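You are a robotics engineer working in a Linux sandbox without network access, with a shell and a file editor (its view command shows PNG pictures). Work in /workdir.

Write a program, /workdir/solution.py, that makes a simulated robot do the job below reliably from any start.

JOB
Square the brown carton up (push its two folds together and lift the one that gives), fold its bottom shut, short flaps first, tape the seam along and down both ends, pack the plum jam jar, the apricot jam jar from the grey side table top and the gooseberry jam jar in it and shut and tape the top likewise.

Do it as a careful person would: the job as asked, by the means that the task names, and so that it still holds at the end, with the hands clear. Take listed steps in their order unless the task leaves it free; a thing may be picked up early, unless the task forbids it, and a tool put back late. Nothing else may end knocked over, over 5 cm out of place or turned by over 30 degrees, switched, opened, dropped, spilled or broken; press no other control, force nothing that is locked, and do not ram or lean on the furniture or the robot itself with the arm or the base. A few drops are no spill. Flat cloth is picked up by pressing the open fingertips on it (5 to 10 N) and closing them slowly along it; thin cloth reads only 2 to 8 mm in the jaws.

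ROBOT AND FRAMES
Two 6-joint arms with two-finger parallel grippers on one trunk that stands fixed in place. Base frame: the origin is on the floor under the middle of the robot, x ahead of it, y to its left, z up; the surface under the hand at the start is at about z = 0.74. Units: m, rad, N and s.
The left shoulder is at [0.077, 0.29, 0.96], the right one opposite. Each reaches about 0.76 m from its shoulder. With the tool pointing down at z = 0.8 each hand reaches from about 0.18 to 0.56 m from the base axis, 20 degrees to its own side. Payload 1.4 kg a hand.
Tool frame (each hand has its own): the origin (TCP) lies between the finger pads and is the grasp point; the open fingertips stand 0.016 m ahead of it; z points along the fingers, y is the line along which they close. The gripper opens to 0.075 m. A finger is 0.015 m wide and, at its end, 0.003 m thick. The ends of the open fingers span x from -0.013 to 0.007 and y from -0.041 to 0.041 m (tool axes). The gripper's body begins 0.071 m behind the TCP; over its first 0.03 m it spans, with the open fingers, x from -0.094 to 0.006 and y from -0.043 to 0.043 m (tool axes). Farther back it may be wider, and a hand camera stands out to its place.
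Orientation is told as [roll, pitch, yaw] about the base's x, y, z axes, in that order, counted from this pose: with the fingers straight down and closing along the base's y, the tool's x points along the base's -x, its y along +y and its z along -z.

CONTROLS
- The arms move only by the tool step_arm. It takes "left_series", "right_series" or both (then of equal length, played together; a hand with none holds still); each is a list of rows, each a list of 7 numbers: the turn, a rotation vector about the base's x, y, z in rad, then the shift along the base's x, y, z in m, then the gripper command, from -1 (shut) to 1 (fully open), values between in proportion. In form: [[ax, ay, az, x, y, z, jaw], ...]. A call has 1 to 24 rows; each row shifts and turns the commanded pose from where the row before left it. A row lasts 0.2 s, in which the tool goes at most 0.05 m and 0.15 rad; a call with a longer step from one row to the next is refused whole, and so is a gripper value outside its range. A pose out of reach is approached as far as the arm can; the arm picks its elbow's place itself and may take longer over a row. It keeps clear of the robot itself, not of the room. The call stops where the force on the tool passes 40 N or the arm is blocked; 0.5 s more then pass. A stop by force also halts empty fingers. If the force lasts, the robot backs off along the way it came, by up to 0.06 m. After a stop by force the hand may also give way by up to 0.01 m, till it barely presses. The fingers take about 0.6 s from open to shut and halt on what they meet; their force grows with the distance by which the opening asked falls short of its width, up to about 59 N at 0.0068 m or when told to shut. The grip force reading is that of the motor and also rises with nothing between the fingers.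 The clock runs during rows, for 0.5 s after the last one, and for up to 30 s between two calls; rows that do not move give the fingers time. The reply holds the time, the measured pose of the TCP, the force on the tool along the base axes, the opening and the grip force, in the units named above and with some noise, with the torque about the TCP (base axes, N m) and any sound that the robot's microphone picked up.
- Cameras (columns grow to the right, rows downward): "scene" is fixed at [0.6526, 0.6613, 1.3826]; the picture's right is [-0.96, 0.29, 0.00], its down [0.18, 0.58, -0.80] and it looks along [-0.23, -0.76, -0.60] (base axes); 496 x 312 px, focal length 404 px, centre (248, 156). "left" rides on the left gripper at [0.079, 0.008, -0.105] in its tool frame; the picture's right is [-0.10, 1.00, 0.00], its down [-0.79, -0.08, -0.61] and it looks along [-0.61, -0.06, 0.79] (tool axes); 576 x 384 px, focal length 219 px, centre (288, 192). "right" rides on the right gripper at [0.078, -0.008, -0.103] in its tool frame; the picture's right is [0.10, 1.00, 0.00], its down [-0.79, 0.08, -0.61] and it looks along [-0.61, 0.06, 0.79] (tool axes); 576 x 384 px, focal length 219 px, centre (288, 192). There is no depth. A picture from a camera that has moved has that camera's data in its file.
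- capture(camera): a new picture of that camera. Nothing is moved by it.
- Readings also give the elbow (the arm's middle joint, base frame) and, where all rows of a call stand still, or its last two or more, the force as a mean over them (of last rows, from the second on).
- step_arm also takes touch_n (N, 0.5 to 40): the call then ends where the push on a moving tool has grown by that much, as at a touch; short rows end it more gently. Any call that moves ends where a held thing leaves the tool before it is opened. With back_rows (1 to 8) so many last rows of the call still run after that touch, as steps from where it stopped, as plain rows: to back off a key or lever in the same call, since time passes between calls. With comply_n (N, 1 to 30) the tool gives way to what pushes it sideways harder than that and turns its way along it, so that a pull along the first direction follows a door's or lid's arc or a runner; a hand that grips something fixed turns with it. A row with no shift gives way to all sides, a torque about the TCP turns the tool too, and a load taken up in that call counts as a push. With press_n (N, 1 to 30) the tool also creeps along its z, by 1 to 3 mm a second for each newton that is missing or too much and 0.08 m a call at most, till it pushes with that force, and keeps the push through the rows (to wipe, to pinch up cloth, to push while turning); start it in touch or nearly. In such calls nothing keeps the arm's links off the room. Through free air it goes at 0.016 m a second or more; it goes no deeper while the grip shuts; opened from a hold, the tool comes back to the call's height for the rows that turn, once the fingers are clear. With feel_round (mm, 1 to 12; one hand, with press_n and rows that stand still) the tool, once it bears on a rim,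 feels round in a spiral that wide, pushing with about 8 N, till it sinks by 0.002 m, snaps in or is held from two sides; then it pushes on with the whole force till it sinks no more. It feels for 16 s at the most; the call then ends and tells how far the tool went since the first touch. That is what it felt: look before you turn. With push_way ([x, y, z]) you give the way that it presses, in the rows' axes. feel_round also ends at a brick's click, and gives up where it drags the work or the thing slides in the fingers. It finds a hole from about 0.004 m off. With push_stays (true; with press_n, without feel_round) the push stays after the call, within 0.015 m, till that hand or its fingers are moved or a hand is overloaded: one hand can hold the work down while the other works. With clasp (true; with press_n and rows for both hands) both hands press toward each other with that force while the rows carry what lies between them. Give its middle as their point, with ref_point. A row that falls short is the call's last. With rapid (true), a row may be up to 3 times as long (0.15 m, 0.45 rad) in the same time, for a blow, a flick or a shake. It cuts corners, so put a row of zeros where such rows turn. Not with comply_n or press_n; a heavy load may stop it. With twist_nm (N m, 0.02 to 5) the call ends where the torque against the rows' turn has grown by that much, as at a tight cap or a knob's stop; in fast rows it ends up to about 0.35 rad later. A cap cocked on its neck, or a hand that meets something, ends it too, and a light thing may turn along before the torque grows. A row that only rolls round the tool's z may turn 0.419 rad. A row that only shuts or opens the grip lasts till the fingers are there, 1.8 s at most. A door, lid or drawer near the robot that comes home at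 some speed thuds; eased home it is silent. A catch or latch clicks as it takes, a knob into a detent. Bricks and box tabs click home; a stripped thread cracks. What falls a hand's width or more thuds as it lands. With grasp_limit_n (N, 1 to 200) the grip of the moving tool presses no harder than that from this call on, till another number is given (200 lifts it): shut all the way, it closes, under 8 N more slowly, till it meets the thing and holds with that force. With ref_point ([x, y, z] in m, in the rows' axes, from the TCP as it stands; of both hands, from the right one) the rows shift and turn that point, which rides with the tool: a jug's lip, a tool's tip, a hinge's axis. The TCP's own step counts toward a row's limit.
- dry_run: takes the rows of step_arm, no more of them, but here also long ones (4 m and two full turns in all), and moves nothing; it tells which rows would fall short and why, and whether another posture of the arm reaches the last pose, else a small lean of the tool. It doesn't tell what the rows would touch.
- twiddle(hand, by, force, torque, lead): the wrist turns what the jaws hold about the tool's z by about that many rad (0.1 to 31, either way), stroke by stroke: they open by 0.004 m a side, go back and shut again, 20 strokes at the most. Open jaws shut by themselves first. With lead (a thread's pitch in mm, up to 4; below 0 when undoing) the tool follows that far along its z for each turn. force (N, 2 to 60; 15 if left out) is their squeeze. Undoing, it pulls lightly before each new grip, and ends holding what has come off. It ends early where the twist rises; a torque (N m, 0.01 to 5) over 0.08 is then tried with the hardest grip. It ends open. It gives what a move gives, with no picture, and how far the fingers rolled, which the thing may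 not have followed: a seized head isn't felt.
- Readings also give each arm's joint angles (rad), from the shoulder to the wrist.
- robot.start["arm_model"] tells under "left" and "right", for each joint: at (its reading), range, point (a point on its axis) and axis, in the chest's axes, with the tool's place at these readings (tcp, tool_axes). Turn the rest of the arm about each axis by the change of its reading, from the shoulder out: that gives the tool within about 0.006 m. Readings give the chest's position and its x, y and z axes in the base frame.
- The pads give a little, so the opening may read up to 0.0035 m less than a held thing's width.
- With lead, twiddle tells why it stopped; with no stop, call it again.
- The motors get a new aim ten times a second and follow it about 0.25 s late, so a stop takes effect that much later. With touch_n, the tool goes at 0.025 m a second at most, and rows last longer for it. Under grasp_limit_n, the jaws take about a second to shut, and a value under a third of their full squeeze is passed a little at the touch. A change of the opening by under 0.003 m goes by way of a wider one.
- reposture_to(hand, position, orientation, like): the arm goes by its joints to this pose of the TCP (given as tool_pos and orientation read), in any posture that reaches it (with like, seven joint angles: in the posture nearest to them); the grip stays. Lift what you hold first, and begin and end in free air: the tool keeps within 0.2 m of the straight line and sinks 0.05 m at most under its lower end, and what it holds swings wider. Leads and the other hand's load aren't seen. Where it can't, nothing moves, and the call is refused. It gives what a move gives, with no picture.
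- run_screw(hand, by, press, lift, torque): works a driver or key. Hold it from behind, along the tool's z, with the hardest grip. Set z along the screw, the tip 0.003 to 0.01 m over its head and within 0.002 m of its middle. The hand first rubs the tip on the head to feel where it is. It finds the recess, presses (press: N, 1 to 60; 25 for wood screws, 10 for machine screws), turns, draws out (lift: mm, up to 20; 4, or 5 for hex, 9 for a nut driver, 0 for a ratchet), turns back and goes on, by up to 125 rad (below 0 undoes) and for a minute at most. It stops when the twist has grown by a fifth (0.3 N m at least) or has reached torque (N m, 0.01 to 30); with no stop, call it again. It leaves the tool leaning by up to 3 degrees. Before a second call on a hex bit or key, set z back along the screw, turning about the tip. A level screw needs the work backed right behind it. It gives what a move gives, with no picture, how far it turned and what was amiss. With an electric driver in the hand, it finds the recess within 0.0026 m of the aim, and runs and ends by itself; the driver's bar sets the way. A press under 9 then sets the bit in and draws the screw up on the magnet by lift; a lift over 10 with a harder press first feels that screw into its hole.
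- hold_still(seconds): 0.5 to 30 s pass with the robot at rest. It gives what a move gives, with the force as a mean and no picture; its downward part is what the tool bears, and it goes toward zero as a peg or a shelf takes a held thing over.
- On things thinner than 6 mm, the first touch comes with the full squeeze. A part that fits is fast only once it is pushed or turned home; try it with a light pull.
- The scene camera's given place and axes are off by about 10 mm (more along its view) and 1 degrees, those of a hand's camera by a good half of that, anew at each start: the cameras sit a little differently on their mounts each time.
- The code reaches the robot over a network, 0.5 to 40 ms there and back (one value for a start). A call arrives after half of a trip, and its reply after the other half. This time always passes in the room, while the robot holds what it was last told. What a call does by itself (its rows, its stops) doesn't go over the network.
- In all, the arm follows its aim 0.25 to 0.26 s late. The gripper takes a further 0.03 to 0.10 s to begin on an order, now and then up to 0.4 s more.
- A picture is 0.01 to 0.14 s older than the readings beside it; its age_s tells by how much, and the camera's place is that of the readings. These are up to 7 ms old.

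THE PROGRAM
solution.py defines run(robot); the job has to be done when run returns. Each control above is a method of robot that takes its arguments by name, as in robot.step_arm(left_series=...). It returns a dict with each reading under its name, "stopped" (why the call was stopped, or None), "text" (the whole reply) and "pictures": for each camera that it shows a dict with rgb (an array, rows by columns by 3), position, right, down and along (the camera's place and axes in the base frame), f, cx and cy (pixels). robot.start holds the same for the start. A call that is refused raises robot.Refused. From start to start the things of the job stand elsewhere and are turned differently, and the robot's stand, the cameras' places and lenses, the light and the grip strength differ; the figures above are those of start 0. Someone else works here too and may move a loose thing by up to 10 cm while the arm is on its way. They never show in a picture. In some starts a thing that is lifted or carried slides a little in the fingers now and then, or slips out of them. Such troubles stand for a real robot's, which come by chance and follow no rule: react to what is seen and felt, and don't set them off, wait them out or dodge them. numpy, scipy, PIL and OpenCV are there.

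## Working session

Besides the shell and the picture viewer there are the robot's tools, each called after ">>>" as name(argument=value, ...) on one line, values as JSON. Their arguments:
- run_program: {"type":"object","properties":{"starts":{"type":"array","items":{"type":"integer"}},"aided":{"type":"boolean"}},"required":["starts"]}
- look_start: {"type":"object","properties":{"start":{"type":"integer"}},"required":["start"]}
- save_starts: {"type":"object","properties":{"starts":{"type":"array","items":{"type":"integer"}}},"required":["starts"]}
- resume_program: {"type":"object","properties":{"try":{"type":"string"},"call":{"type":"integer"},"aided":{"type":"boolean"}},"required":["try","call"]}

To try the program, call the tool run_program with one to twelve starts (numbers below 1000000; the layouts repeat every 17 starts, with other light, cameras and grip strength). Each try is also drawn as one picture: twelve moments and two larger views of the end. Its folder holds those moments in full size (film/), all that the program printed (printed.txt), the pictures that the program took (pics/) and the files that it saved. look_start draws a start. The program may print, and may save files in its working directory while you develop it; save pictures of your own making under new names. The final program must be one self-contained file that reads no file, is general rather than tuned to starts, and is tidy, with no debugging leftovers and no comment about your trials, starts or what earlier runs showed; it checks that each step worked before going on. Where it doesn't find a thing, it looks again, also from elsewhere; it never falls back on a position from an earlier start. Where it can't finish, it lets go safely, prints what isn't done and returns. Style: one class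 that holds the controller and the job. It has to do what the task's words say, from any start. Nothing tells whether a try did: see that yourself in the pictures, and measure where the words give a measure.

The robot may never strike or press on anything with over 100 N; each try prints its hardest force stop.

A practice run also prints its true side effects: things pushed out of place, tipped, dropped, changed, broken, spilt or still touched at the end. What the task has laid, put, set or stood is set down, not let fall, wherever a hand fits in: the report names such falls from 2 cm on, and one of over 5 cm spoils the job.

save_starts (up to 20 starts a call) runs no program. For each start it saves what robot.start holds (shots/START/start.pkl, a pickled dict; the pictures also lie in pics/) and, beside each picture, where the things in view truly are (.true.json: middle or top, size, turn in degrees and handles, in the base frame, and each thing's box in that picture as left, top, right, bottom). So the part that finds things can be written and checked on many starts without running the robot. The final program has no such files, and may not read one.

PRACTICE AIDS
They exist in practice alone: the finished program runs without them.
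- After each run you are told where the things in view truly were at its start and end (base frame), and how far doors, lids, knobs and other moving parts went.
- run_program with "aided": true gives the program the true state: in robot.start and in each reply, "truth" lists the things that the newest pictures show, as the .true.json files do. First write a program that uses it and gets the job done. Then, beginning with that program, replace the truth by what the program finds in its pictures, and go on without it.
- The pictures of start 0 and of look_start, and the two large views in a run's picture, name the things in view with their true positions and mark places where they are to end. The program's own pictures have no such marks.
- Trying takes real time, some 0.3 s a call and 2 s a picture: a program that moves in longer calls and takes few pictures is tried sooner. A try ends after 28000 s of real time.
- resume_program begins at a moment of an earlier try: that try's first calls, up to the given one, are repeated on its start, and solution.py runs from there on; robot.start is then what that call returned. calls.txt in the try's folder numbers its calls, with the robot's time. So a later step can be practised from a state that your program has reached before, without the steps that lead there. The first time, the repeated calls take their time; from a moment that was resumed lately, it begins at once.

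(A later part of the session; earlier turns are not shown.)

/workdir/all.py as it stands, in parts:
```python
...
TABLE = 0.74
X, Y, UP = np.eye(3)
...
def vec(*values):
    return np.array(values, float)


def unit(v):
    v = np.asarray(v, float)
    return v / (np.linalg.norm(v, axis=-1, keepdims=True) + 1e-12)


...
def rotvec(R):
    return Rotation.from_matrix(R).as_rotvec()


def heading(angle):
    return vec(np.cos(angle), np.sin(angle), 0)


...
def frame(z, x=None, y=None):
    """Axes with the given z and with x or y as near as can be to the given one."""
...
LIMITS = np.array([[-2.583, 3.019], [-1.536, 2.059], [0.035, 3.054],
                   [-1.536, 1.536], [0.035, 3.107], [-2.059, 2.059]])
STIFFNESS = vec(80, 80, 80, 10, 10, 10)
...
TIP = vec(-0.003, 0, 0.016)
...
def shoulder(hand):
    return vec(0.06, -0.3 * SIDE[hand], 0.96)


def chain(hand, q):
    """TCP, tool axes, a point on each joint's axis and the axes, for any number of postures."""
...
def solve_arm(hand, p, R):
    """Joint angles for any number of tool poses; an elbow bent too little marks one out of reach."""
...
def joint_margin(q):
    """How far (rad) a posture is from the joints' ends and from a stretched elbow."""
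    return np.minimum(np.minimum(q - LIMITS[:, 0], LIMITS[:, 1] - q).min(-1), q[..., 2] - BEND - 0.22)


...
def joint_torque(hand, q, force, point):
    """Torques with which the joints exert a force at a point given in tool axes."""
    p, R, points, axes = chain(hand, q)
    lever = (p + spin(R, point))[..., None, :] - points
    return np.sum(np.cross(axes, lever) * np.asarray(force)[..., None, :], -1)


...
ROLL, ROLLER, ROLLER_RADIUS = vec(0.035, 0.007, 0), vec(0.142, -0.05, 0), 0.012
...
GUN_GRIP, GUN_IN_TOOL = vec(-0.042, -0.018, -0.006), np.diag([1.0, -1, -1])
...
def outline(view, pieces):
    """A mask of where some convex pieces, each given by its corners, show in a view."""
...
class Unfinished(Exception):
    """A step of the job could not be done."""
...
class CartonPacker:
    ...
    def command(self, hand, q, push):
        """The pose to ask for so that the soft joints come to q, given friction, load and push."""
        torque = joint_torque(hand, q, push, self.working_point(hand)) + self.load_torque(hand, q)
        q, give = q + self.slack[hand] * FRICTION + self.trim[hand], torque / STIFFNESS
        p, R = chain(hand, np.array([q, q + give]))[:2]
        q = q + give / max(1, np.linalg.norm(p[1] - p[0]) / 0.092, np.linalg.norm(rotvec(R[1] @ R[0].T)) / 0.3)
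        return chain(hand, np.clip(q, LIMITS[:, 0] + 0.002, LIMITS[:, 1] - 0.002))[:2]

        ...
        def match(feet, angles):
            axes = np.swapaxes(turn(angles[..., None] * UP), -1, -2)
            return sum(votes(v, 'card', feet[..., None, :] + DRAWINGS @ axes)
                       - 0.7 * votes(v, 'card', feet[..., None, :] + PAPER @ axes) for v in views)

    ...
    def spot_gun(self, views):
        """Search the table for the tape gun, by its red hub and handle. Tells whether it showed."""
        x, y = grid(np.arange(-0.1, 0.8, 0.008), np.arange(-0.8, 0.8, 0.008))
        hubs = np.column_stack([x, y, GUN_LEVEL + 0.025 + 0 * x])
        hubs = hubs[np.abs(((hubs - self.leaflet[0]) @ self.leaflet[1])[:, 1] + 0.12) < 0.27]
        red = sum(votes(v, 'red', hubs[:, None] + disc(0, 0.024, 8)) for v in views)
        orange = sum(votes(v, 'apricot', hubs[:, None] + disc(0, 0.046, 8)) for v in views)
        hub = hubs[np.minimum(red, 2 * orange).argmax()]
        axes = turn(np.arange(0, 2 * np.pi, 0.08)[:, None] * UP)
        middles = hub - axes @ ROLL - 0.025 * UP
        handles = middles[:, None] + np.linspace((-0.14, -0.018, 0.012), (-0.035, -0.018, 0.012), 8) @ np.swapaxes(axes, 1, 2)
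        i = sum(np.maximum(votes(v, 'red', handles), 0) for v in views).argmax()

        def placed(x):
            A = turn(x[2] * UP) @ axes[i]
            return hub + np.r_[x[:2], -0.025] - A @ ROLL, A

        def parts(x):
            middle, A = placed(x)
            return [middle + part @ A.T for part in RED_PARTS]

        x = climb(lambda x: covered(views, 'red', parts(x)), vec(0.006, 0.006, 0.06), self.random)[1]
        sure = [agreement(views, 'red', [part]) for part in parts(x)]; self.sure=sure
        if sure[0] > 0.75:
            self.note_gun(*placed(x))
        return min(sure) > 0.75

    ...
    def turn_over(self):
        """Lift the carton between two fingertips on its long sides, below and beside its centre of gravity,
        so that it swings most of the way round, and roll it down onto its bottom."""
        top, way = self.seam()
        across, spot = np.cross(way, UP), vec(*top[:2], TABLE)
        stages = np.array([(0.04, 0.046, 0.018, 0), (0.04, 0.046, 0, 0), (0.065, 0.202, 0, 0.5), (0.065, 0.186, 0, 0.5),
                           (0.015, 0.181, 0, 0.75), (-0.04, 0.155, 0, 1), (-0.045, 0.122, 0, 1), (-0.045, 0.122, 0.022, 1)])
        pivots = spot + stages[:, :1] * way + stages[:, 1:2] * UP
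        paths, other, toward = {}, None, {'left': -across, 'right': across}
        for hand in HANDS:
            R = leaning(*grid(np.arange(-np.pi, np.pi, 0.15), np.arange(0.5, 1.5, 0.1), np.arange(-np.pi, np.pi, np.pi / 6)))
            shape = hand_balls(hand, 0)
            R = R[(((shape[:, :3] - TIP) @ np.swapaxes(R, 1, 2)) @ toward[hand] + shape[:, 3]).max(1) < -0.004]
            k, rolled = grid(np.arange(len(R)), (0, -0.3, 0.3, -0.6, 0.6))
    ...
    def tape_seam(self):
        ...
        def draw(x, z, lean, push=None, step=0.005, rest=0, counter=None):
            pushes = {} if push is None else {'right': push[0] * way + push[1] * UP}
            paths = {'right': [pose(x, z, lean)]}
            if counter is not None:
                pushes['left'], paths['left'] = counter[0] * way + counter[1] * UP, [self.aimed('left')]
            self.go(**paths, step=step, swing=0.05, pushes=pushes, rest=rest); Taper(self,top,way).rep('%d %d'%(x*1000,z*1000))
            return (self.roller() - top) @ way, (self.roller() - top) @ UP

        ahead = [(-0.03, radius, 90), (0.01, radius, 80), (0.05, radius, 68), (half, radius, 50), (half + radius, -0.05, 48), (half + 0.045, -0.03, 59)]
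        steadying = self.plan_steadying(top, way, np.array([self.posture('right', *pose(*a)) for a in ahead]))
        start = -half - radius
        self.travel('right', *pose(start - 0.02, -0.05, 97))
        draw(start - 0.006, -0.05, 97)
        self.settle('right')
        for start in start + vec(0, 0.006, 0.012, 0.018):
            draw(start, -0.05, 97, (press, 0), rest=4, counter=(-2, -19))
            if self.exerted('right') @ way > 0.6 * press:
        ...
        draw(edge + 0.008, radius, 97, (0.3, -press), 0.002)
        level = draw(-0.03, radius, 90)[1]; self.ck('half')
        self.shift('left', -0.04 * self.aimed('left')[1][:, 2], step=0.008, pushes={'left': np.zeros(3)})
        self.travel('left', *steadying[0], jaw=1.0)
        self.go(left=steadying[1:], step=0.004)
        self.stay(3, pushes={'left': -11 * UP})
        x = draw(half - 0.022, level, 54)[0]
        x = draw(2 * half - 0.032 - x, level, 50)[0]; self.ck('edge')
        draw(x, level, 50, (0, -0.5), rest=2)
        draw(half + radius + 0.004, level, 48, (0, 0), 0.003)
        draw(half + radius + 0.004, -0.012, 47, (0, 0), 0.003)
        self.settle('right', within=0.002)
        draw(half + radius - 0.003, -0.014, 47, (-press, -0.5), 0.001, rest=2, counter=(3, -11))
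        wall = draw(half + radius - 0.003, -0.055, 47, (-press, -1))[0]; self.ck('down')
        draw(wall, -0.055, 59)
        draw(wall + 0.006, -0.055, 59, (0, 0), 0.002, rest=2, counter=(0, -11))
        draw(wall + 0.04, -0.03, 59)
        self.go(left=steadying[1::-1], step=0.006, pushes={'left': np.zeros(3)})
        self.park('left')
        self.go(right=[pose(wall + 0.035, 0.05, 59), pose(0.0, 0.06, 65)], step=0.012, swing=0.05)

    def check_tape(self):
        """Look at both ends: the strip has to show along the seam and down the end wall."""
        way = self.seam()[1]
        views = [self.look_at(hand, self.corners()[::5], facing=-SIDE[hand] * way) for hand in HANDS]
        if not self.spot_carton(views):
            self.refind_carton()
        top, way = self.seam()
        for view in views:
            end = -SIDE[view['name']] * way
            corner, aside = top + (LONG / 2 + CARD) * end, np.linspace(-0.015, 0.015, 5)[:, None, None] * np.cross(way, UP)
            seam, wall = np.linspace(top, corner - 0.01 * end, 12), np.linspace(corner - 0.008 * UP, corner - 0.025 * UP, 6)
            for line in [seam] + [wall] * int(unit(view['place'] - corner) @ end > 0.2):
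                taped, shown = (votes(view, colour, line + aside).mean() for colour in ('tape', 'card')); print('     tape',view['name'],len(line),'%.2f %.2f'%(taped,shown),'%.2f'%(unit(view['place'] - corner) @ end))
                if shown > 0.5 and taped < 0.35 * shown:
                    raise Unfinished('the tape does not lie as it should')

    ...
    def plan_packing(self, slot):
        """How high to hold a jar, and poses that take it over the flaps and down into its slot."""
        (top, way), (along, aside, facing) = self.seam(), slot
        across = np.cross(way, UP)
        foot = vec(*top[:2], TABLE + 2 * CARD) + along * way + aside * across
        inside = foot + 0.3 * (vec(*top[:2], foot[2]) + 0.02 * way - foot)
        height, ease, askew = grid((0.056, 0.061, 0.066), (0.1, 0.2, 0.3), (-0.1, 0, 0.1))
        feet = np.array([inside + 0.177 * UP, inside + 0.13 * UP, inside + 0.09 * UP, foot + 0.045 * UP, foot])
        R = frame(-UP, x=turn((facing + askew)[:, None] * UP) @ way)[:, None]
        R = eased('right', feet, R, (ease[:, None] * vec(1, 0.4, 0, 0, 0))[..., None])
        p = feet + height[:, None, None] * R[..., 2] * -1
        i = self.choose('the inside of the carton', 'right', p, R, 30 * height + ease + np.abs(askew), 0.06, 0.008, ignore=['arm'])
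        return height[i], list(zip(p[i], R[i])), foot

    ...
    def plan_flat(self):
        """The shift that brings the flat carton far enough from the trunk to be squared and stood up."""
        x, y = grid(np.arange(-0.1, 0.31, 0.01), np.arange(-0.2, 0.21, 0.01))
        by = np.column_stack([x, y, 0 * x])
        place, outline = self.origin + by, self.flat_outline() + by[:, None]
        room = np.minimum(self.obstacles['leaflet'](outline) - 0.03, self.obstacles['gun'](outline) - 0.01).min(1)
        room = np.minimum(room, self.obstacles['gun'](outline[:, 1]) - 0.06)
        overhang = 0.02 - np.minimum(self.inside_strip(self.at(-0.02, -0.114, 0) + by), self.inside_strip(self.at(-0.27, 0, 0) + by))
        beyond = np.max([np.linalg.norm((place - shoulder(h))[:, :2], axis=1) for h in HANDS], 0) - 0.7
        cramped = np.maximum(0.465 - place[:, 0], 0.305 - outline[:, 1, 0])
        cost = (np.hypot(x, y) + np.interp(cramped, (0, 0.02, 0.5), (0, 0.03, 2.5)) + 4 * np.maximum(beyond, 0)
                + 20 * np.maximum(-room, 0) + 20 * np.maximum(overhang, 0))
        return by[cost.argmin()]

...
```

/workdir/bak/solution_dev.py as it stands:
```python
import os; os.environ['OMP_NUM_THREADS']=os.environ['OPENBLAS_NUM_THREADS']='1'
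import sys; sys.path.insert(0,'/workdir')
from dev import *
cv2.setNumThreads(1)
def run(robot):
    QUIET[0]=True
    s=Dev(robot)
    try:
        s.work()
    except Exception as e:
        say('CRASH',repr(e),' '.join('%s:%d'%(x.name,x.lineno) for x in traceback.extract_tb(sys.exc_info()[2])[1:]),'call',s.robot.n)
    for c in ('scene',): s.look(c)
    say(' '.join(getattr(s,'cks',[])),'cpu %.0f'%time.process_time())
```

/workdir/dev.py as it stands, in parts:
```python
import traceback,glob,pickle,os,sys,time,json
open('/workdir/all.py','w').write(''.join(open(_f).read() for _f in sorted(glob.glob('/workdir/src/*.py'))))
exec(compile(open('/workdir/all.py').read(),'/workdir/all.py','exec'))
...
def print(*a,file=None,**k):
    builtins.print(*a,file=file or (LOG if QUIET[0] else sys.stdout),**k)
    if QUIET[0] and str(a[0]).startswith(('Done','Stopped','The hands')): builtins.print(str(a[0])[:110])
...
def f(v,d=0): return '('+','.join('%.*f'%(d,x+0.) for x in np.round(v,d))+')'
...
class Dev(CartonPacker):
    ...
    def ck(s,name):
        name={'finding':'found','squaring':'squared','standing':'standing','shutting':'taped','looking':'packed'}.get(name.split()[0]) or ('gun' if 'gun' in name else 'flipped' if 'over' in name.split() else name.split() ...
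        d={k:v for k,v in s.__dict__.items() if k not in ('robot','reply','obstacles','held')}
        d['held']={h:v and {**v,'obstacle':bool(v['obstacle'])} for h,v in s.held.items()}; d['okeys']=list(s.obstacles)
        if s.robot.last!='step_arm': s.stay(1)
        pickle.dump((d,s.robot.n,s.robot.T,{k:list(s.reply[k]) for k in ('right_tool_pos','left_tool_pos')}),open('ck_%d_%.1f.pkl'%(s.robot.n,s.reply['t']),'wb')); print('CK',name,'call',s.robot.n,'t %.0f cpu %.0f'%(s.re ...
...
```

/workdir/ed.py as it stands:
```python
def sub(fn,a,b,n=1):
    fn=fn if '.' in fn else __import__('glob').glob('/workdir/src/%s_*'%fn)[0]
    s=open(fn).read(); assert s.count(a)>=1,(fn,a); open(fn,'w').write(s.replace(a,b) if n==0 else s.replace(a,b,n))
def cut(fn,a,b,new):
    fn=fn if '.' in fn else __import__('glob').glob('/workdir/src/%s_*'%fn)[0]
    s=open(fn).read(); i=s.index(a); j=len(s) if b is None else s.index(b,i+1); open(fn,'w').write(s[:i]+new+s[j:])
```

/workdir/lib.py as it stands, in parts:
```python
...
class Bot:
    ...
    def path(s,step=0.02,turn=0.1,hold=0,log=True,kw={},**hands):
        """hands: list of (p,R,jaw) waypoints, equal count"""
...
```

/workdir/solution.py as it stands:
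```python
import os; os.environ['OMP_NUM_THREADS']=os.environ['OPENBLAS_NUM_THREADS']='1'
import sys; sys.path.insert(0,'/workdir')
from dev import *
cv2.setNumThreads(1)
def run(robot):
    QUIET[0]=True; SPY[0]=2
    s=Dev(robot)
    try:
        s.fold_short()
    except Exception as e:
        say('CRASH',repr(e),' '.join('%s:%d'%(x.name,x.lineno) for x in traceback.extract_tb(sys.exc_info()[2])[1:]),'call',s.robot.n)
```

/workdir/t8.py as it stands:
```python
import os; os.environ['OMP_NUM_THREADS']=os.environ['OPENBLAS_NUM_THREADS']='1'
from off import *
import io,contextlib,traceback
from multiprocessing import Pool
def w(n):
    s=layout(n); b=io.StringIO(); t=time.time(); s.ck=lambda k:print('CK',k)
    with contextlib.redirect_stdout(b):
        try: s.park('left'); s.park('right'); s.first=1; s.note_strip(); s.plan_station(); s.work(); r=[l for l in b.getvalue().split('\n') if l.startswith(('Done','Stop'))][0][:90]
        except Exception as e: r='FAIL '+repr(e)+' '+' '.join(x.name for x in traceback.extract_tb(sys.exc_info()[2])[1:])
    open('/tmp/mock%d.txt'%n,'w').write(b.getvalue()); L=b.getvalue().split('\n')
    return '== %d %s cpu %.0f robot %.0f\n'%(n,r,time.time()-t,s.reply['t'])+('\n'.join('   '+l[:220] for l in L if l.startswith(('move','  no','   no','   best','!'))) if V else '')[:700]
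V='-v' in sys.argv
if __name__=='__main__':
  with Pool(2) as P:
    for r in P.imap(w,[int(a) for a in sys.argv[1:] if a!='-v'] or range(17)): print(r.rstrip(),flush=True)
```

```bash
cd /workdir; cat > /tmp/e.py <<'EOF'
import sys; sys.path.insert(0,'/workdir')
from ed import *
sub('h','''        room = np.minimum(self.obstacles['leaflet'](outline) - 0.03, self.obstacles['gun'](outline) - 0.01).min(1)
        room = np.minimum(room, self.obstacles['gun'](outline[:, 1]) - 0.06)
''','''        behind, gun = self.obstacles['leaflet'](outline).min(1), self.obstacles['gun'](outline)
        room = np.min([behind - 0.008, gun.min(1) - 0.01, gun[:, 1] - 0.06, self.at(-0.02, -0.114, 0)[0] + x - 0.31], 0)
''')
sub('h','''+ 20 * np.maximum(-room, 0) + 20''','''+ 6 * np.maximum(0.03 - behind, 0) + 20 * np.maximum(-room, 0) + 20''')
sub('g','''30 * height + ease + np.abs(askew), 0.06, 0.008, ignore=['arm'])''','''30 * height + ease + np.abs(askew), 0.06, 0.008,
                        ignore=['arm'], flaps={(wall, 'top'): -0.03 for wall in WALLS})''')
sub('d','''(0.065, 0.202, 0, 0.5), (0.065, 0.186, 0, 0.5)''','''(0.065, 0.217, 0, 0.5), (0.065, 0.186, 0, 0.5)''')
sub('f','''@ end > 0.2):''','''@ end > 0.45):''')
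sub('f','''(half + radius, -0.05, 48)''','''(half + radius, -0.05, 41)''')
sub('f','''        draw(half + radius + 0.004, level, 48, (0, 0), 0.003)
        draw(half + radius + 0.004, -0.012, 47, (0, 0), 0.003)''','''        draw(half + radius + 0.004, level, 45, (0, 0), 0.003)
        draw(half + radius + 0.004, -0.012, 41, (0, 0), 0.003)''')
sub('f','-0.014, 47,','-0.014, 41,')
sub('f','''-0.055, 47, (-press, -1))[0]; self.ck('down')''','''-0.055, 41, (-press, -1))[0]; self.ck('down')''')
sub('f','''        draw(x, level, 50, (0, -0.5), rest=2)
''','''        torn = 'snap' in self.heard
        draw(x, level, 50, (0, -0.5), rest=2)
''')
sub('f','''step=0.012, swing=0.05)

    def check_tape''','''step=0.012, swing=0.05)
        if torn:
            raise Unfinished('the tape was cut on the way')

    def check_tape''')
EOF
python /tmp/e.py; sed -n '/CK overfolded/,$p' runs/076_start9/log.txt | sed -n '1,4p;14,42p' | cut -c1-190
```

```text
CK overfolded call 319 t 592 cpu 49
stroke left ('front', 'bottom') (0.0,0.8,-1.0)
stroke right ('back', 'bottom') (0.5,0.1,1.0)
     confirm the carton right 27938 0.01
    9 l 42>50(-0.1,1.5,2.6) r 58>57(1.8,0.3,7.4)
    10 l 43>50(-0.2,1.5,2.6) r 66>70(1.5,0.3,5.8)
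    11 l 48>50(0.4,0.8,3.4) r 77>80(1.7,1.3,4.5)
    12 l 55>52(0.2,0.8,3.8) r 88>89(1.8,3.4,5.7)
    13 l 62>56(0.1,0.3,5.1)
    13 l 62>59(-0.2,0.6,5.6)
    14 l 69>69(0.0,0.9,5.8)
    15 l 76>75(-1.1,1.0,5.1)
    16 l 83>81(-0.8,0.5,4.8)
   [349] STOP stopped in row 4 (left hand): the arm was blocked (hand on something outside); the commanded pose is now the measured one
      gaps left {'carton': -5, 'arm': -7} (0.86,0.48,1.63,0.21,1.66,0.09)
      gaps right {'carton': 5, 'arm': -7} (0.20,0.17,1.98,0.56,1.19,1.04)
Trying again: a move was cut short: stopped in row 4 (left hand): the arm was blocked (hand on something outside); the commanded pose is now the measured one.
!349 a move was cut short: stopped in row 4 (left hand): the arm was blocke @fold_long<shut_and_tape
     bb:84 fb:77 ft:2 lb:89 lw:87 rb:93 | F (-2,-1,0) 135.0 90 
     fit 0.958
[360]      carton True moved (-1,-3,0) y (0.00,0.00,-1.00) open 87.5 fb:47 lb:89 bb:89 rb:90
     truth 12 res 1.0 moved (-5,5,1) (-0.1,0.0,0.5) open 88.3 fb:45 lb:87 bb:52 rb:93 bt:2
[363]      gun True (0.98,0.89) err(1,-2,0) 0.7 tilt 0
CK overfolded call 364 t 649 cpu 52
stroke left ('front', 'bottom') (0.0,0.8,-1.0)
stroke right ('back', 'bottom') (0.5,0.1,1.0)
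     confirm the carton right 23175 0.03
    1 l 0>7(2.7,0.4,0.3) r 0>8(-0.2,4.1,-0.2)
    2 l 6>22(2.5,0.8,0.2) r 6>17(-0.1,3.2,-1.2)
    3 l 12>33(2.7,0.4,0.3) r 12>25(0.0,2.7,-1.2)
    4 l 18>41(2.4,0.5,0.4) r 18>33(-0.1,2.7,-2.2)
    5 l 25>48(2.6,0.0,0.6) r 25>38(-0.2,2.2,-2.1)
    6 l 33>54(2.8,0.0,1.2) r 33>42(0.2,1.5,-0.8)
```

```bash
cd /workdir; time python t8.py -v 2 9 13 16 1 5 2>&1 | grep -v '   move'
```

```text
== 2 Done: the carton holds 3 jars and is taped at both ends. cpu 30 robot 919
== 9 Done: the carton holds 3 jars and is taped at both ends. cpu 36 robot 900
== 13 Done: the carton holds 3 jars and is taped at both ends. cpu 41 robot 957
== 16 Stopped: the right arm does not reach that far. Not done: shutting and taping the top. cpu 62 robot 1348
   !410 the right arm does not reach that far @draw<tape_seam<shut_and_tape
   !477 the right arm does not reach that far @draw<tape_seam<shut_and_tape
   !543 the right arm does not reach that far @
== 1 Done: the carton holds 3 jars and is taped at both ends. cpu 31 robot 965
== 5 Done: the carton holds 3 jars and is taped at both ends. cpu 31 robot 950
real	2m10.074s
user	3m37.606s
sys	0m10.795s
```

```bash
cd /workdir; cat > /tmp/a.py <<'EOF'
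import sys; sys.path.insert(0,'/workdir')
from dev import *
q=vec(0.86,0.48,1.63,0.21,1.66,0.09); print(joint_torque('left',q,-13*UP,TIP)/STIFFNESS, chain('left',q)[1][:,2])
EOF
python /tmp/a.py; grep -h -B3 'STOP' runs/076*/log.txt | grep -E 'STOP' | cut -c1-130 | sed 's/; the comm.*//' | sort | uniq -c | head -20; for s in 0 15 7 1; do grep -A1 -E '^ +16 l' runs/076_start$s/log.txt | head -2 | cut -c1-170; done; grep -B2 -A3 'does not reach' /tmp/mock16.txt | head -8 | cut -c1-200; grep station /tmp/mock16.txt
```

```text
[ 0.      0.0849  0.0651  0.2073 -0.0111 -0.0003] [ 0.5433 -0.4946 -0.6783]
      1    [104] STOP stopped in row 2 (right hand): the held thing left the tool
      1    [235] STOP stopped in row 4 (left hand): the held thing left the tool
      1    [249] STOP stopped in row 4 (left hand): the held thing left the tool
      1    [268] STOP stopped in row 3 (right hand): the held thing left the tool
      1    [286] STOP stopped in row 6 (left hand): the held thing left the tool
      1    [305] STOP stopped in row 3 (right hand): the held thing left the tool
      1    [307] STOP stopped in row 14 (right hand): the arm was blocked (forearm on something outside)
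      1    [348] STOP stopped in row 14 (right hand): the arm was blocked
      1    [349] STOP stopped in row 4 (left hand): the arm was blocked (hand on something outside)
      1    [407] STOP stopped in row 12 (right hand): the held thing left the tool
      1    [436] STOP stopped in row 1 (right hand): the held thing left the tool
      1    [591] STOP stopped in row 5 (right hand): the held thing left the tool
      1    [677] STOP stopped in row 3 (right hand): the held thing left the tool
      1    [720] STOP stopped in row 5 (right hand): the held thing left the tool
      1    [819] STOP stopped in row 3 (right hand): the held thing left the tool
    16 l 83>86(1.3,0.8,7.0)
[309] |l tip(63.8,-52.7,78.6) e(4.9,3.0,2.7) r2 F(-2.4,12.6,-0.7) w25.7 |r tip(36.9,-51.3,55.8) e(-0.1,1.3,-0.2) r0 F(0.0,8.8,2.0) w0.0
    16 l 83>88(0.1,0.9,5.3)
[343] |l tip(63.9,-54.7,80.1) e(5.1,1.0,4.3) r2 F(-2.4,14.2,-0.5) w26.0 |r tip(36.2,-51.3,57.9) e(-0.8,1.4,2.0) r1 F(-0.4,6.9,0.8) w0.0
    16 l 83>89(1.4,1.2,5.6)
[333] |l tip(-73.0,-52.3,71.0) e(-8.0,3.4,-1.0) r2 F(2.5,12.5,0.4) w26.2 |r tip(-41.8,-50.1,89.0) e(1.4,2.6,-2.9) r1 F(0.5,5.8,0.0) w0.0
    16 l 83>85(0.1,0.8,5.4)
[389] |l tip(63.9,-52.3,79.6) e(5.0,3.4,3.7) r2 F(-1.1,11.4,-0.5) w26.1 |r tip(37.5,-51.3,57.6) e(0.5,1.4,1.6) r1 F(-0.3,8.1,0.9) w0.0
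   [409] heard: rip
   [410] heard: rip
Trying again: the right arm does not reach that far.
!410 the right arm does not reach that far @draw<tape_seam<shut_and_tape
   [411] heard: rip
   [412] heard: rip
   [413] heard: rip
--
station 16.0 (0.464,-0.184,0.740) inside 0.006 room 0.037
```

```bash
cd /workdir; cat > /tmp/a.py <<'EOF'
import sys; sys.path.insert(0,'/workdir')
from dev import *
roller=GUN_IN_TOOL@(ROLLER-GUN_GRIP)
for ang in (15,20,29,36):
  spot=(shoulder('right')+0.42*heading(np.radians(ang)))*(1,1,0); way=unit((shoulder('left')-spot)*(1,1,0))
  for H in (0.104,0.172):
    o=''
    for x,z,l in ((-.116,-.05,97),(0.09,.012,50),(.12,.012,45),(.12,-.012,41),(.106,-.055,41),(.106,-.055,44),(.106,-.055,47),(.106,-.055,59),(.146,-.03,59)):
        R=frame(np.cross(UP,way),x=-np.cos(np.radians(l))*way-np.sin(np.radians(l))*UP)@GUN_IN_TOOL.T
        q=solve_arm('right',spot+(TABLE+H+z)*UP+x*way-R@roller,R); m=np.minimum(q-LIMITS[:,0],LIMITS[:,1]-q)
        o+=' %d:%.2f(j%d)'%(l,joint_margin(q),m.argmin()+1)
    print(ang,H,o)
EOF
python /tmp/a.py
```

```text
15 0.104  97:0.53(j5) 50:0.30(j3) 45:0.32(j3) 41:0.26(j4) 41:-0.06(j4) 44:-0.01(j4) 47:0.04(j4) 59:0.20(j3) 59:0.27(j3)
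15 0.172  97:0.53(j5) 50:0.49(j3) 45:0.49(j3) 41:0.41(j3) 41:0.30(j3) 44:0.30(j3) 47:0.31(j3) 59:0.34(j3) 59:0.43(j3)
20 0.104  97:0.52(j4) 50:0.35(j3) 45:0.39(j3) 41:0.27(j4) 41:-0.01(j4) 44:0.03(j4) 47:0.07(j4) 59:0.22(j4) 59:0.33(j3)
20 0.172  97:0.59(j5) 50:0.54(j3) 45:0.55(j3) 41:0.48(j3) 41:0.37(j3) 44:0.37(j3) 47:0.37(j3) 59:0.38(j3) 59:0.48(j3)
29 0.104  97:0.47(j4) 50:0.47(j3) 45:0.48(j4) 41:0.31(j4) 41:0.08(j4) 44:0.11(j4) 47:0.14(j4) 59:0.24(j4) 59:0.40(j4)
29 0.172  97:0.70(j5) 50:0.63(j3) 45:0.68(j3) 41:0.62(j3) 41:0.44(j4) 44:0.47(j4) 47:0.50(j3) 59:0.48(j3) 59:0.60(j3)
36 0.104  97:0.43(j4) 50:0.55(j4) 45:0.51(j4) 41:0.36(j4) 41:0.15(j4) 44:0.17(j4) 47:0.20(j4) 59:0.28(j4) 59:0.43(j4)
36 0.172  97:0.72(j4) 50:0.72(j3) 45:0.79(j3) 41:0.67(j4) 41:0.46(j4) 44:0.50(j4) 47:0.53(j4) 59:0.57(j3) 59:0.71(j3)
```

```bash
cd /workdir; cat > /tmp/e.py <<'EOF'
import sys; sys.path.insert(0,'/workdir')
from ed import *
sub('c','''max(1, np.linalg.norm(p[1] - p[0]) / 0.092, np.linalg.norm(rotvec(R[1] @ R[0].T)) / 0.3)''','''max(1, np.linalg.norm(p[1] - p[0]) / 0.092, np.linalg.norm(rotvec(R[1] @ R[0].T)) / 0.3, *np.abs(give) / 0.19)''')
sub('f','''        wall = draw(half + radius - 0.003, -0.055, 41, (-press, -1))[0]; self.ck('down')
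        draw(wall, -0.055, 59)''','''        draw(half + radius - 0.003, -0.04, 41, (-press, -1))
        wall = draw(half + radius - 0.003, -0.053, 45)[0]; self.ck('down')
        draw(wall, -0.055, 59)''')
sub('f','(half + radius, -0.05, 41)','(half + radius, -0.04, 41)')
EOF
python /tmp/e.py; python t8.py -v 16 11 2>&1 | grep -v '   move'; cp bak/solution_dev.py solution.py
```

```text
== 16 Done: the carton holds 3 jars and is taped at both ends. cpu 39 robot 943
== 11 Done: the carton holds 3 jars and is taped at both ends. cpu 29 robot 949
```

```bash
cd /workdir; cat > build.py <<'EOF'
"""Concatenate src/*.py without the debugging statements."""
import ast,glob,sys,re
text=''.join(open(f).read() for f in sorted(glob.glob('/workdir/src/*.py')))
def debug(n):
    s=ast.get_source_segment(text,n)
    if isinstance(n,ast.Expr):
        return bool(re.match(r"print\((?!f')|self\.(show|ck|spy|state|trouble|probe)\(|Taper\(",s))
    return isinstance(n,ast.Assign) and s.startswith('self.sure')
lines=text.split('\n')
nodes=[n for n in ast.walk(ast.parse(text)) if isinstance(n,ast.stmt) and isinstance(n,(ast.Expr,ast.Assign)) and debug(n)]
for n in sorted(nodes,key=lambda n:(n.lineno,n.col_offset),reverse=True):
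    assert n.lineno==n.end_lineno
    l=lines[n.lineno-1]; a,b=l[:n.col_offset],l[n.end_col_offset:]
    if a.strip(): l=re.sub(r';\s*$','',a)+b
    else: l=a+re.sub(r'^;\s*','',b)
    lines[n.lineno-1]=l if l.strip() else None
out=open('/workdir/header.txt').read()+'\n'.join(l for l in lines if l is not None)
ast.parse(out)
for i,l in enumerate(out.split('\n')):
    if ';' in re.sub(r'""".*|#.*','',l) and not re.search(r'[a-z]; [a-z]',l) or re.search(r'\bLOG\b|\bf\(|self\.sure|Taper',l): print('?',i+1,l)
open(sys.argv[1] if len(sys.argv)>1 else '/workdir/solution.py','w').write(out)
print(len(out.split('\n')),'lines; longest',max(map(len,out.split('\n'))))
EOF
cat > header.txt <<'EOF'
"""Squares a flat carton, shuts and tapes its bottom, packs three jam jars into it, and shuts and tapes its top.

The arms are soft and read their place badly, so they are first calibrated on the flat carton. From then on they are
moved by joint postures, with the give of the joints reckoned in, and pushes are made by aiming beyond what is touched.
Each step is planned from the newest pictures, checked when it is done, and done again if it has failed.
"""
EOF
python build.py /tmp/final.py; python -m pyflakes /tmp/final.py 2>&1 | head; grep -n 'print' /tmp/final.py | cut -c1-140
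```

```text
2089 lines; longest 159
python3.13: No module named pyflakes
1968:                print(f'Trying again: {trouble}.')
2017:                print(f'Trying again: {trouble}.')
2077:            print(f'Done: the carton holds {len(self.packed)} jars and is taped at both ends.')
2079:            print(f'Stopped: {trouble}. Not done: {", ".join(step[0] for step in steps)}.')
2084:                print(f'The hands may not be clear: {trouble}.')
```

>>> run_program(starts=[19,20,21,22,23,25,26,27,28,29,31,33], aided=true)

```text
start 19: the program ran to its end; ended at 1839 s after 1063 calls; force stops 0; side effects: none; picture: runs/079_start19/film.png
truly, at the start (base frame, m): brown carton middle [0.436, 0.111, 0.742], turned -103.0 degrees; plum jam jar middle [0.383, 0.275, 0.771], turned 109.0 degrees; brown carton inside top [0.395, 0.121, 0.813], turned -103.0 degrees; apricot jam jar middle [0.593, 0.385, 0.771], turned 123.0 degrees; gooseberry jam jar middle [0.34, 0.402, 0.771], turned 23.0 degrees; brown carton back bottom flap middle [0.323, -0.006, 0.751], turned to 0.0 degrees (shut 90.0, open 0.0); brown carton right bottom flap middle [0.32, -0.036, 0.744], turned to -0.0 degrees (shut 90.0, open 0.0); brown carton back wall middle [0.404, -0.025, 0.751], turned to 178.0 degrees (shut 90.0, open 0.0); brown carton front bottom flap middle [0.355, 0.13, 0.742], turned to 0.0 degrees (shut 90.0, open 0.0); brown carton right wall middle [0.398, -0.055, 0.744], turned to 2.0 degrees (shut 90.0, open 0.0); brown carton left bottom flap middle [0.365, 0.158, 0.748], turned to 0.0 degrees (shut 90.0, open 0.0); brown carton left wall middle [0.443, 0.14, 0.748], turned to 2.0 degrees (shut 90.0, open 0.0); brown carton back top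 flap middle [0.486, -0.044, 0.751], turned to 0.0 degrees (shut 90.0, open 0.0); brown carton right top flap middle [0.475, -0.073, 0.744], turned to -0.0 degrees (shut 90.0, open 0.0); brown carton front top flap middle [0.518, 0.092, 0.742], turned to 0.0 degrees (shut 90.0, open 0.0); brown carton left top flap middle [0.521, 0.122, 0.748], turned to 0.0 degrees (shut 90.0, open 0.0)
truly, at the end (base frame, m): brown carton middle [0.485, -0.012, 0.79], turned -42.0 degrees; dish cloth middle [0.07, 0.719, 0.915], its own corners [[0.038, 0.695, 0.901], [0.091, 0.643, 0.903], [0.173, 0.76, 0.901], [-0.041, 0.786, 0.901]], 39% lying open; brown carton back wall middle [0.394, -0.123, 0.79], turned to 92.6 degrees (shut 90.0, open 0.0); brown carton back top flap middle [0.418, -0.097, 0.838], turned to 90.1 degrees (shut 90.0, open 0.0); red tape gun middle [0.563, -0.302, 0.769], turned 73.0 degrees; brown carton right top flap middle [0.488, -0.113, 0.833], turned to 92.0 degrees (shut 90.0, open 0.0); brown carton right wall middle [0.516, -0.135, 0.79], turned to 87.4 degrees (shut 90.0, open 0.0); brown carton left top flap middle [0.391, -0.023, 0.834], turned to 89.8 degrees (shut 90.0, open 0.0); brown carton front top flap middle [0.461, -0.039, 0.838], turned to 90.2 degrees (shut 90.0, open 0.0)
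truly, parts that move: brown carton back bottom flap turns from 90 (shut) to 0 (open) degrees: 0 at the start, -13.4 to 90.4 on the way, 90 at the end; brown carton right bottom flap turns from 90 (shut) to 0 (open) degrees: -0 at the start, -0 to 153 on the way, 89.7 at the end; brown carton back wall turns from 90 (shut) to 0 (open) degrees: 178 at the start, 45.9 to 178 on the way, 92.6 at the end; brown carton front bottom flap turns from 90 (shut) to 0 (open) degrees: 0 at the start, -0.1 to 90.3 on the way, 90 at the end; brown carton right wall turns from 90 (shut) to 0 (open) degrees: 2 at the start, 2 to 134.1 on the way, 87.4 at the end; brown carton left bottom flap turns from 90 (shut) to 0 (open) degrees: 0 at the start, 0 to 154.7 on the way, 89.7 at the end; brown carton left wall turns from 90 (shut) to 0 (open) degrees: 2 at the start, 2 to 134.1 on the way, 87.4 at the end; brown carton back top flap turns from 90 (shut) to 0 (open) degrees: 0 at the start, -1.5 to 90.4 on the way, 90.1 at the end
Stopped: the tape was cut on the way. Not done: shutting and taping the top.
found:69 gun:88 placed:122 opened:174 squared:174 standing:195 short:227 overfolded:275 long:314 half:334 edge:341 down:348 laid:360 taped:367 flipped:408 plum:445 apricot:479 gooseberry:513 packed:520 short:551 overfolded:577 
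!612 a move was cut short: stopped in row 5 (left hand): the arm was blocke @back_out<strokes<fold_long<shut_and_tape
 short:677 overfolded:702 long:778 half:801 edge:808 down:814 
!820 the tape was cut on the way @tape_seam<shut_and_tape
 overfolded:840 long:892 half:915 edge:922 down:930 
!936 the tape was cut on the way @tape_seam<shut_and_tape
 overfolded:956 long:1007 half:1028 edge:1035 down:1043 
!1049 the tape was cut on the way @tape_seam<shut_and_tape
 cpu 93

start 20: the program ran to its end; ended at 1939 s after 1099 calls; force stops 0; side effects: none; picture: runs/079_start20/film.png
truly, at the start (base frame, m): brown carton middle [0.428, -0.301, 0.742], turned -135.0 degrees; plum jam jar middle [0.672, -0.165, 0.771], turned -136.0 degrees; brown carton inside top [0.398, -0.271, 0.813], turned -135.0 degrees; apricot jam jar middle [0.735, -0.262, 0.771], turned -2.0 degrees; gooseberry jam jar middle [0.721, -0.091, 0.771], turned 157.0 degrees; brown carton back bottom flap middle [0.27, -0.34, 0.751], turned to 0.0 degrees (shut 90.0, open 0.0); brown carton back wall middle [0.329, -0.399, 0.751], turned to 178.0 degrees (shut 90.0, open 0.0); brown carton front bottom flap middle [0.369, -0.241, 0.742], turned to 0.0 degrees (shut 90.0, open 0.0); brown carton left bottom flap middle [0.393, -0.223, 0.748], turned to 0.0 degrees (shut 90.0, open 0.0); brown carton left wall middle [0.449, -0.279, 0.748], turned to 2.0 degrees (shut 90.0, open 0.0); brown carton back top flap middle [0.388, -0.459, 0.751], turned to 0.0 degrees (shut 90.0, open 0.0); brown carton front top flap middle [0.487, -0.36, 0.742], turned to 0.0 degrees (shut 90.0, open 0.0); brown carton left top flap middle [0.506, -0.336, 0.748], turned to 0.0 degrees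 (shut 90.0, open 0.0); dish cloth middle [0.628, 0.388, 0.915], its own corners [[0.589, 0.394, 0.901], [0.59, 0.32, 0.903], [0.731, 0.344, 0.901], [0.598, 0.514, 0.901]], 39% lying open; red tape gun middle [0.237, -0.617, 0.769], turned -39.0 degrees; carton leaflet middle [0.597, -0.568, 0.873], turned -135.0 degrees
truly, at the end (base frame, m): brown carton middle [0.505, -0.158, 0.79], turned -52.0 degrees; brown carton back wall middle [0.397, -0.253, 0.79], turned to 92.8 degrees (shut 90.0, open 0.0); brown carton back top flap middle [0.425, -0.23, 0.838], turned to 90.1 degrees (shut 90.0, open 0.0); brown carton left top flap middle [0.411, -0.153, 0.834], turned to 89.9 degrees (shut 90.0, open 0.0); red tape gun middle [0.269, -0.71, 0.769], turned 8.0 degrees; brown carton front top flap middle [0.477, -0.181, 0.838], turned to 90.2 degrees (shut 90.0, open 0.0); brown carton left wall middle [0.388, -0.126, 0.79], turned to 87.2 degrees (shut 90.0, open 0.0); carton leaflet middle [0.597, -0.568, 0.873], turned -135.0 degrees
truly, parts that move: brown carton back bottom flap turns from 90 (shut) to 0 (open) degrees: 0 at the start, -6.9 to 90.4 on the way, 90 at the end; brown carton back wall turns from 90 (shut) to 0 (open) degrees: 178 at the start, 46.8 to 178 on the way, 92.8 at the end; brown carton front bottom flap turns from 90 (shut) to 0 (open) degrees: 0 at the start, -1.5 to 90.4 on the way, 90 at the end; brown carton left bottom flap turns from 90 (shut) to 0 (open) degrees: 0 at the start, -0.1 to 151.7 on the way, 89.7 at the end; brown carton left wall turns from 90 (shut) to 0 (open) degrees: 2 at the start, 2 to 133.2 on the way, 87.2 at the end; brown carton back top flap turns from 90 (shut) to 0 (open) degrees: 0 at the start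, -1.5 to 90.4 on the way, 90.1 at the end; brown carton front top flap turns from 90 (shut) to 0 (open) degrees: 0 at the start, -5.7 to 90.3 on the way, 90.2 at the end; brown carton left top flap turns from 90 (shut) to 0 (open) degrees: 0 at the start, 0 to 109.3 on the way, 89.9 at the end
Done: the carton holds 3 jars and is taped at both ends.
found:71 gun:90 placed:137 opened:188 squared:188 standing:211 short:242 overfolded:288 long:333 half:355 edge:362 down:369 laid:382 
!389 the tape does not lie as it should @check_tape<shut_and_tape
 overfolded:404 long:454 half:472 edge:479 down:486 laid:499 
!506 the tape does not lie as it should @check_tape<shut_and_tape
 overfolded:521 long:572 half:593 edge:600 down:608 laid:620 taped:627 flipped:667 plum:710 apricot:748 gooseberry:789 packed:796 short:828 overfolded:854 long:919 half:940 edge:947 down:957 laid:969 
!975 the tape does not lie as it should @check_tape<shut_and_tape
 overfolded:990 long:1040 half:1061 edge:1068 down:1076 laid:1088 taped:1095 cpu 102

start 21: the program ran to its end; ended at 2164 s after 1223 calls; force stops 0; side effects: none; picture: runs/079_start21/film.png
truly, at the start (base frame, m): brown carton middle [0.37, -0.051, 0.742], turned -132.0 degrees; plum jam jar middle [0.696, 0.104, 0.771], turned -53.0 degrees; brown carton inside top [0.339, -0.023, 0.813], turned -132.0 degrees; apricot jam jar middle [0.555, -0.027, 0.771], turned -89.0 degrees; gooseberry jam jar middle [0.508, 0.049, 0.771], turned -93.0 degrees; brown carton left bottom flap middle [0.331, 0.025, 0.748], turned to 0.0 degrees (shut 90.0, open 0.0); brown carton back bottom flap middle [0.214, -0.098, 0.751], turned to 0.0 degrees (shut 90.0, open 0.0); brown carton back wall middle [0.276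, -0.155, 0.751], turned to 178.0 degrees (shut 90.0, open 0.0); brown carton front bottom flap middle [0.308, 0.005, 0.742], turned to 0.0 degrees (shut 90.0, open 0.0); brown carton left wall middle [0.39, -0.029, 0.748], turned to 2.0 degrees (shut 90.0, open 0.0); brown carton back top flap middle [0.338, -0.211, 0.751], turned to 0.0 degrees (shut 90.0, open 0.0); brown carton front top flap middle [0.432, -0.107, 0.742], turned to 0.0 degrees (shut 90.0, open 0.0); brown carton left top flap middle [0.449, -0.082, 0.748], turned to 0.0 degrees (shut 90.0, open 0.0); carton leaflet middle [0.54, -0.363, 0.873], turned -136.0 degrees; red tape gun middle [0.198, -0.443, 0.769], turned -40.0 degrees
truly, at the end (base frame, m): brown carton middle [0.374, -0.111, 0.79], turned 137.0 degrees; red tape gun middle [0.221, -0.495, 0.769], turned 3.0 degrees; carton leaflet middle [0.543, -0.379, 0.873], turned -133.0 degrees; brown carton front top flap middle [0.398, -0.085, 0.838], turned to 90.3 degrees (shut 90.0, open 0.0); brown carton left top flap middle [0.468, -0.103, 0.833], turned to 91.8 degrees (shut 90.0, open 0.0); brown carton left wall middle [0.495, -0.127, 0.79], turned to 87.3 degrees (shut 90.0, open 0.0); brown carton right top flap middle [0.373, -0.01, 0.834], turned to 89.9 degrees (shut 90.0, open 0.0); brown carton back top flap middle [0.443, -0.028, 0.838], turned to 90.2 degrees (shut 90.0, open 0.0)
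truly, parts that move: brown carton left bottom flap turns from 90 (shut) to 0 (open) degrees: 0 at the start, 0 to 153.1 on the way, 89.9 at the end; brown carton back bottom flap turns from 90 (shut) to 0 (open) degrees: 0 at the start, -5.5 to 90.3 on the way, 90 at the end; brown carton back wall turns from 90 (shut) to 0 (open) degrees: 178 at the start, 45.8 to 178 on the way, 92.7 at the end; brown carton front bottom flap turns from 90 (shut) to 0 (open) degrees: 0 at the start, -0.1 to 90.5 on the way, 90 at the end; brown carton left wall turns from 90 (shut) to 0 (open) degrees: 2 at the start, 2 to 134.2 on the way, 87.3 at the end; brown carton back top flap turns from 90 (shut) to 0 (open) degrees: 0 at the start, -2.7 to 90.3 on the way, 90.2 at the end; brown carton front top flap turns from 90 (shut) to 0 (open) degrees: 0 at the start, -1.6 to 90.4 on the way, 90.3 at the end; brown carton left top flap turns from 90 (shut) to 0 (open) degrees: 0 at the start, 0 to 152.1 on the way, 91.8 at the end
Stopped: the tape was cut on the way. Not done: shutting and taping the top.
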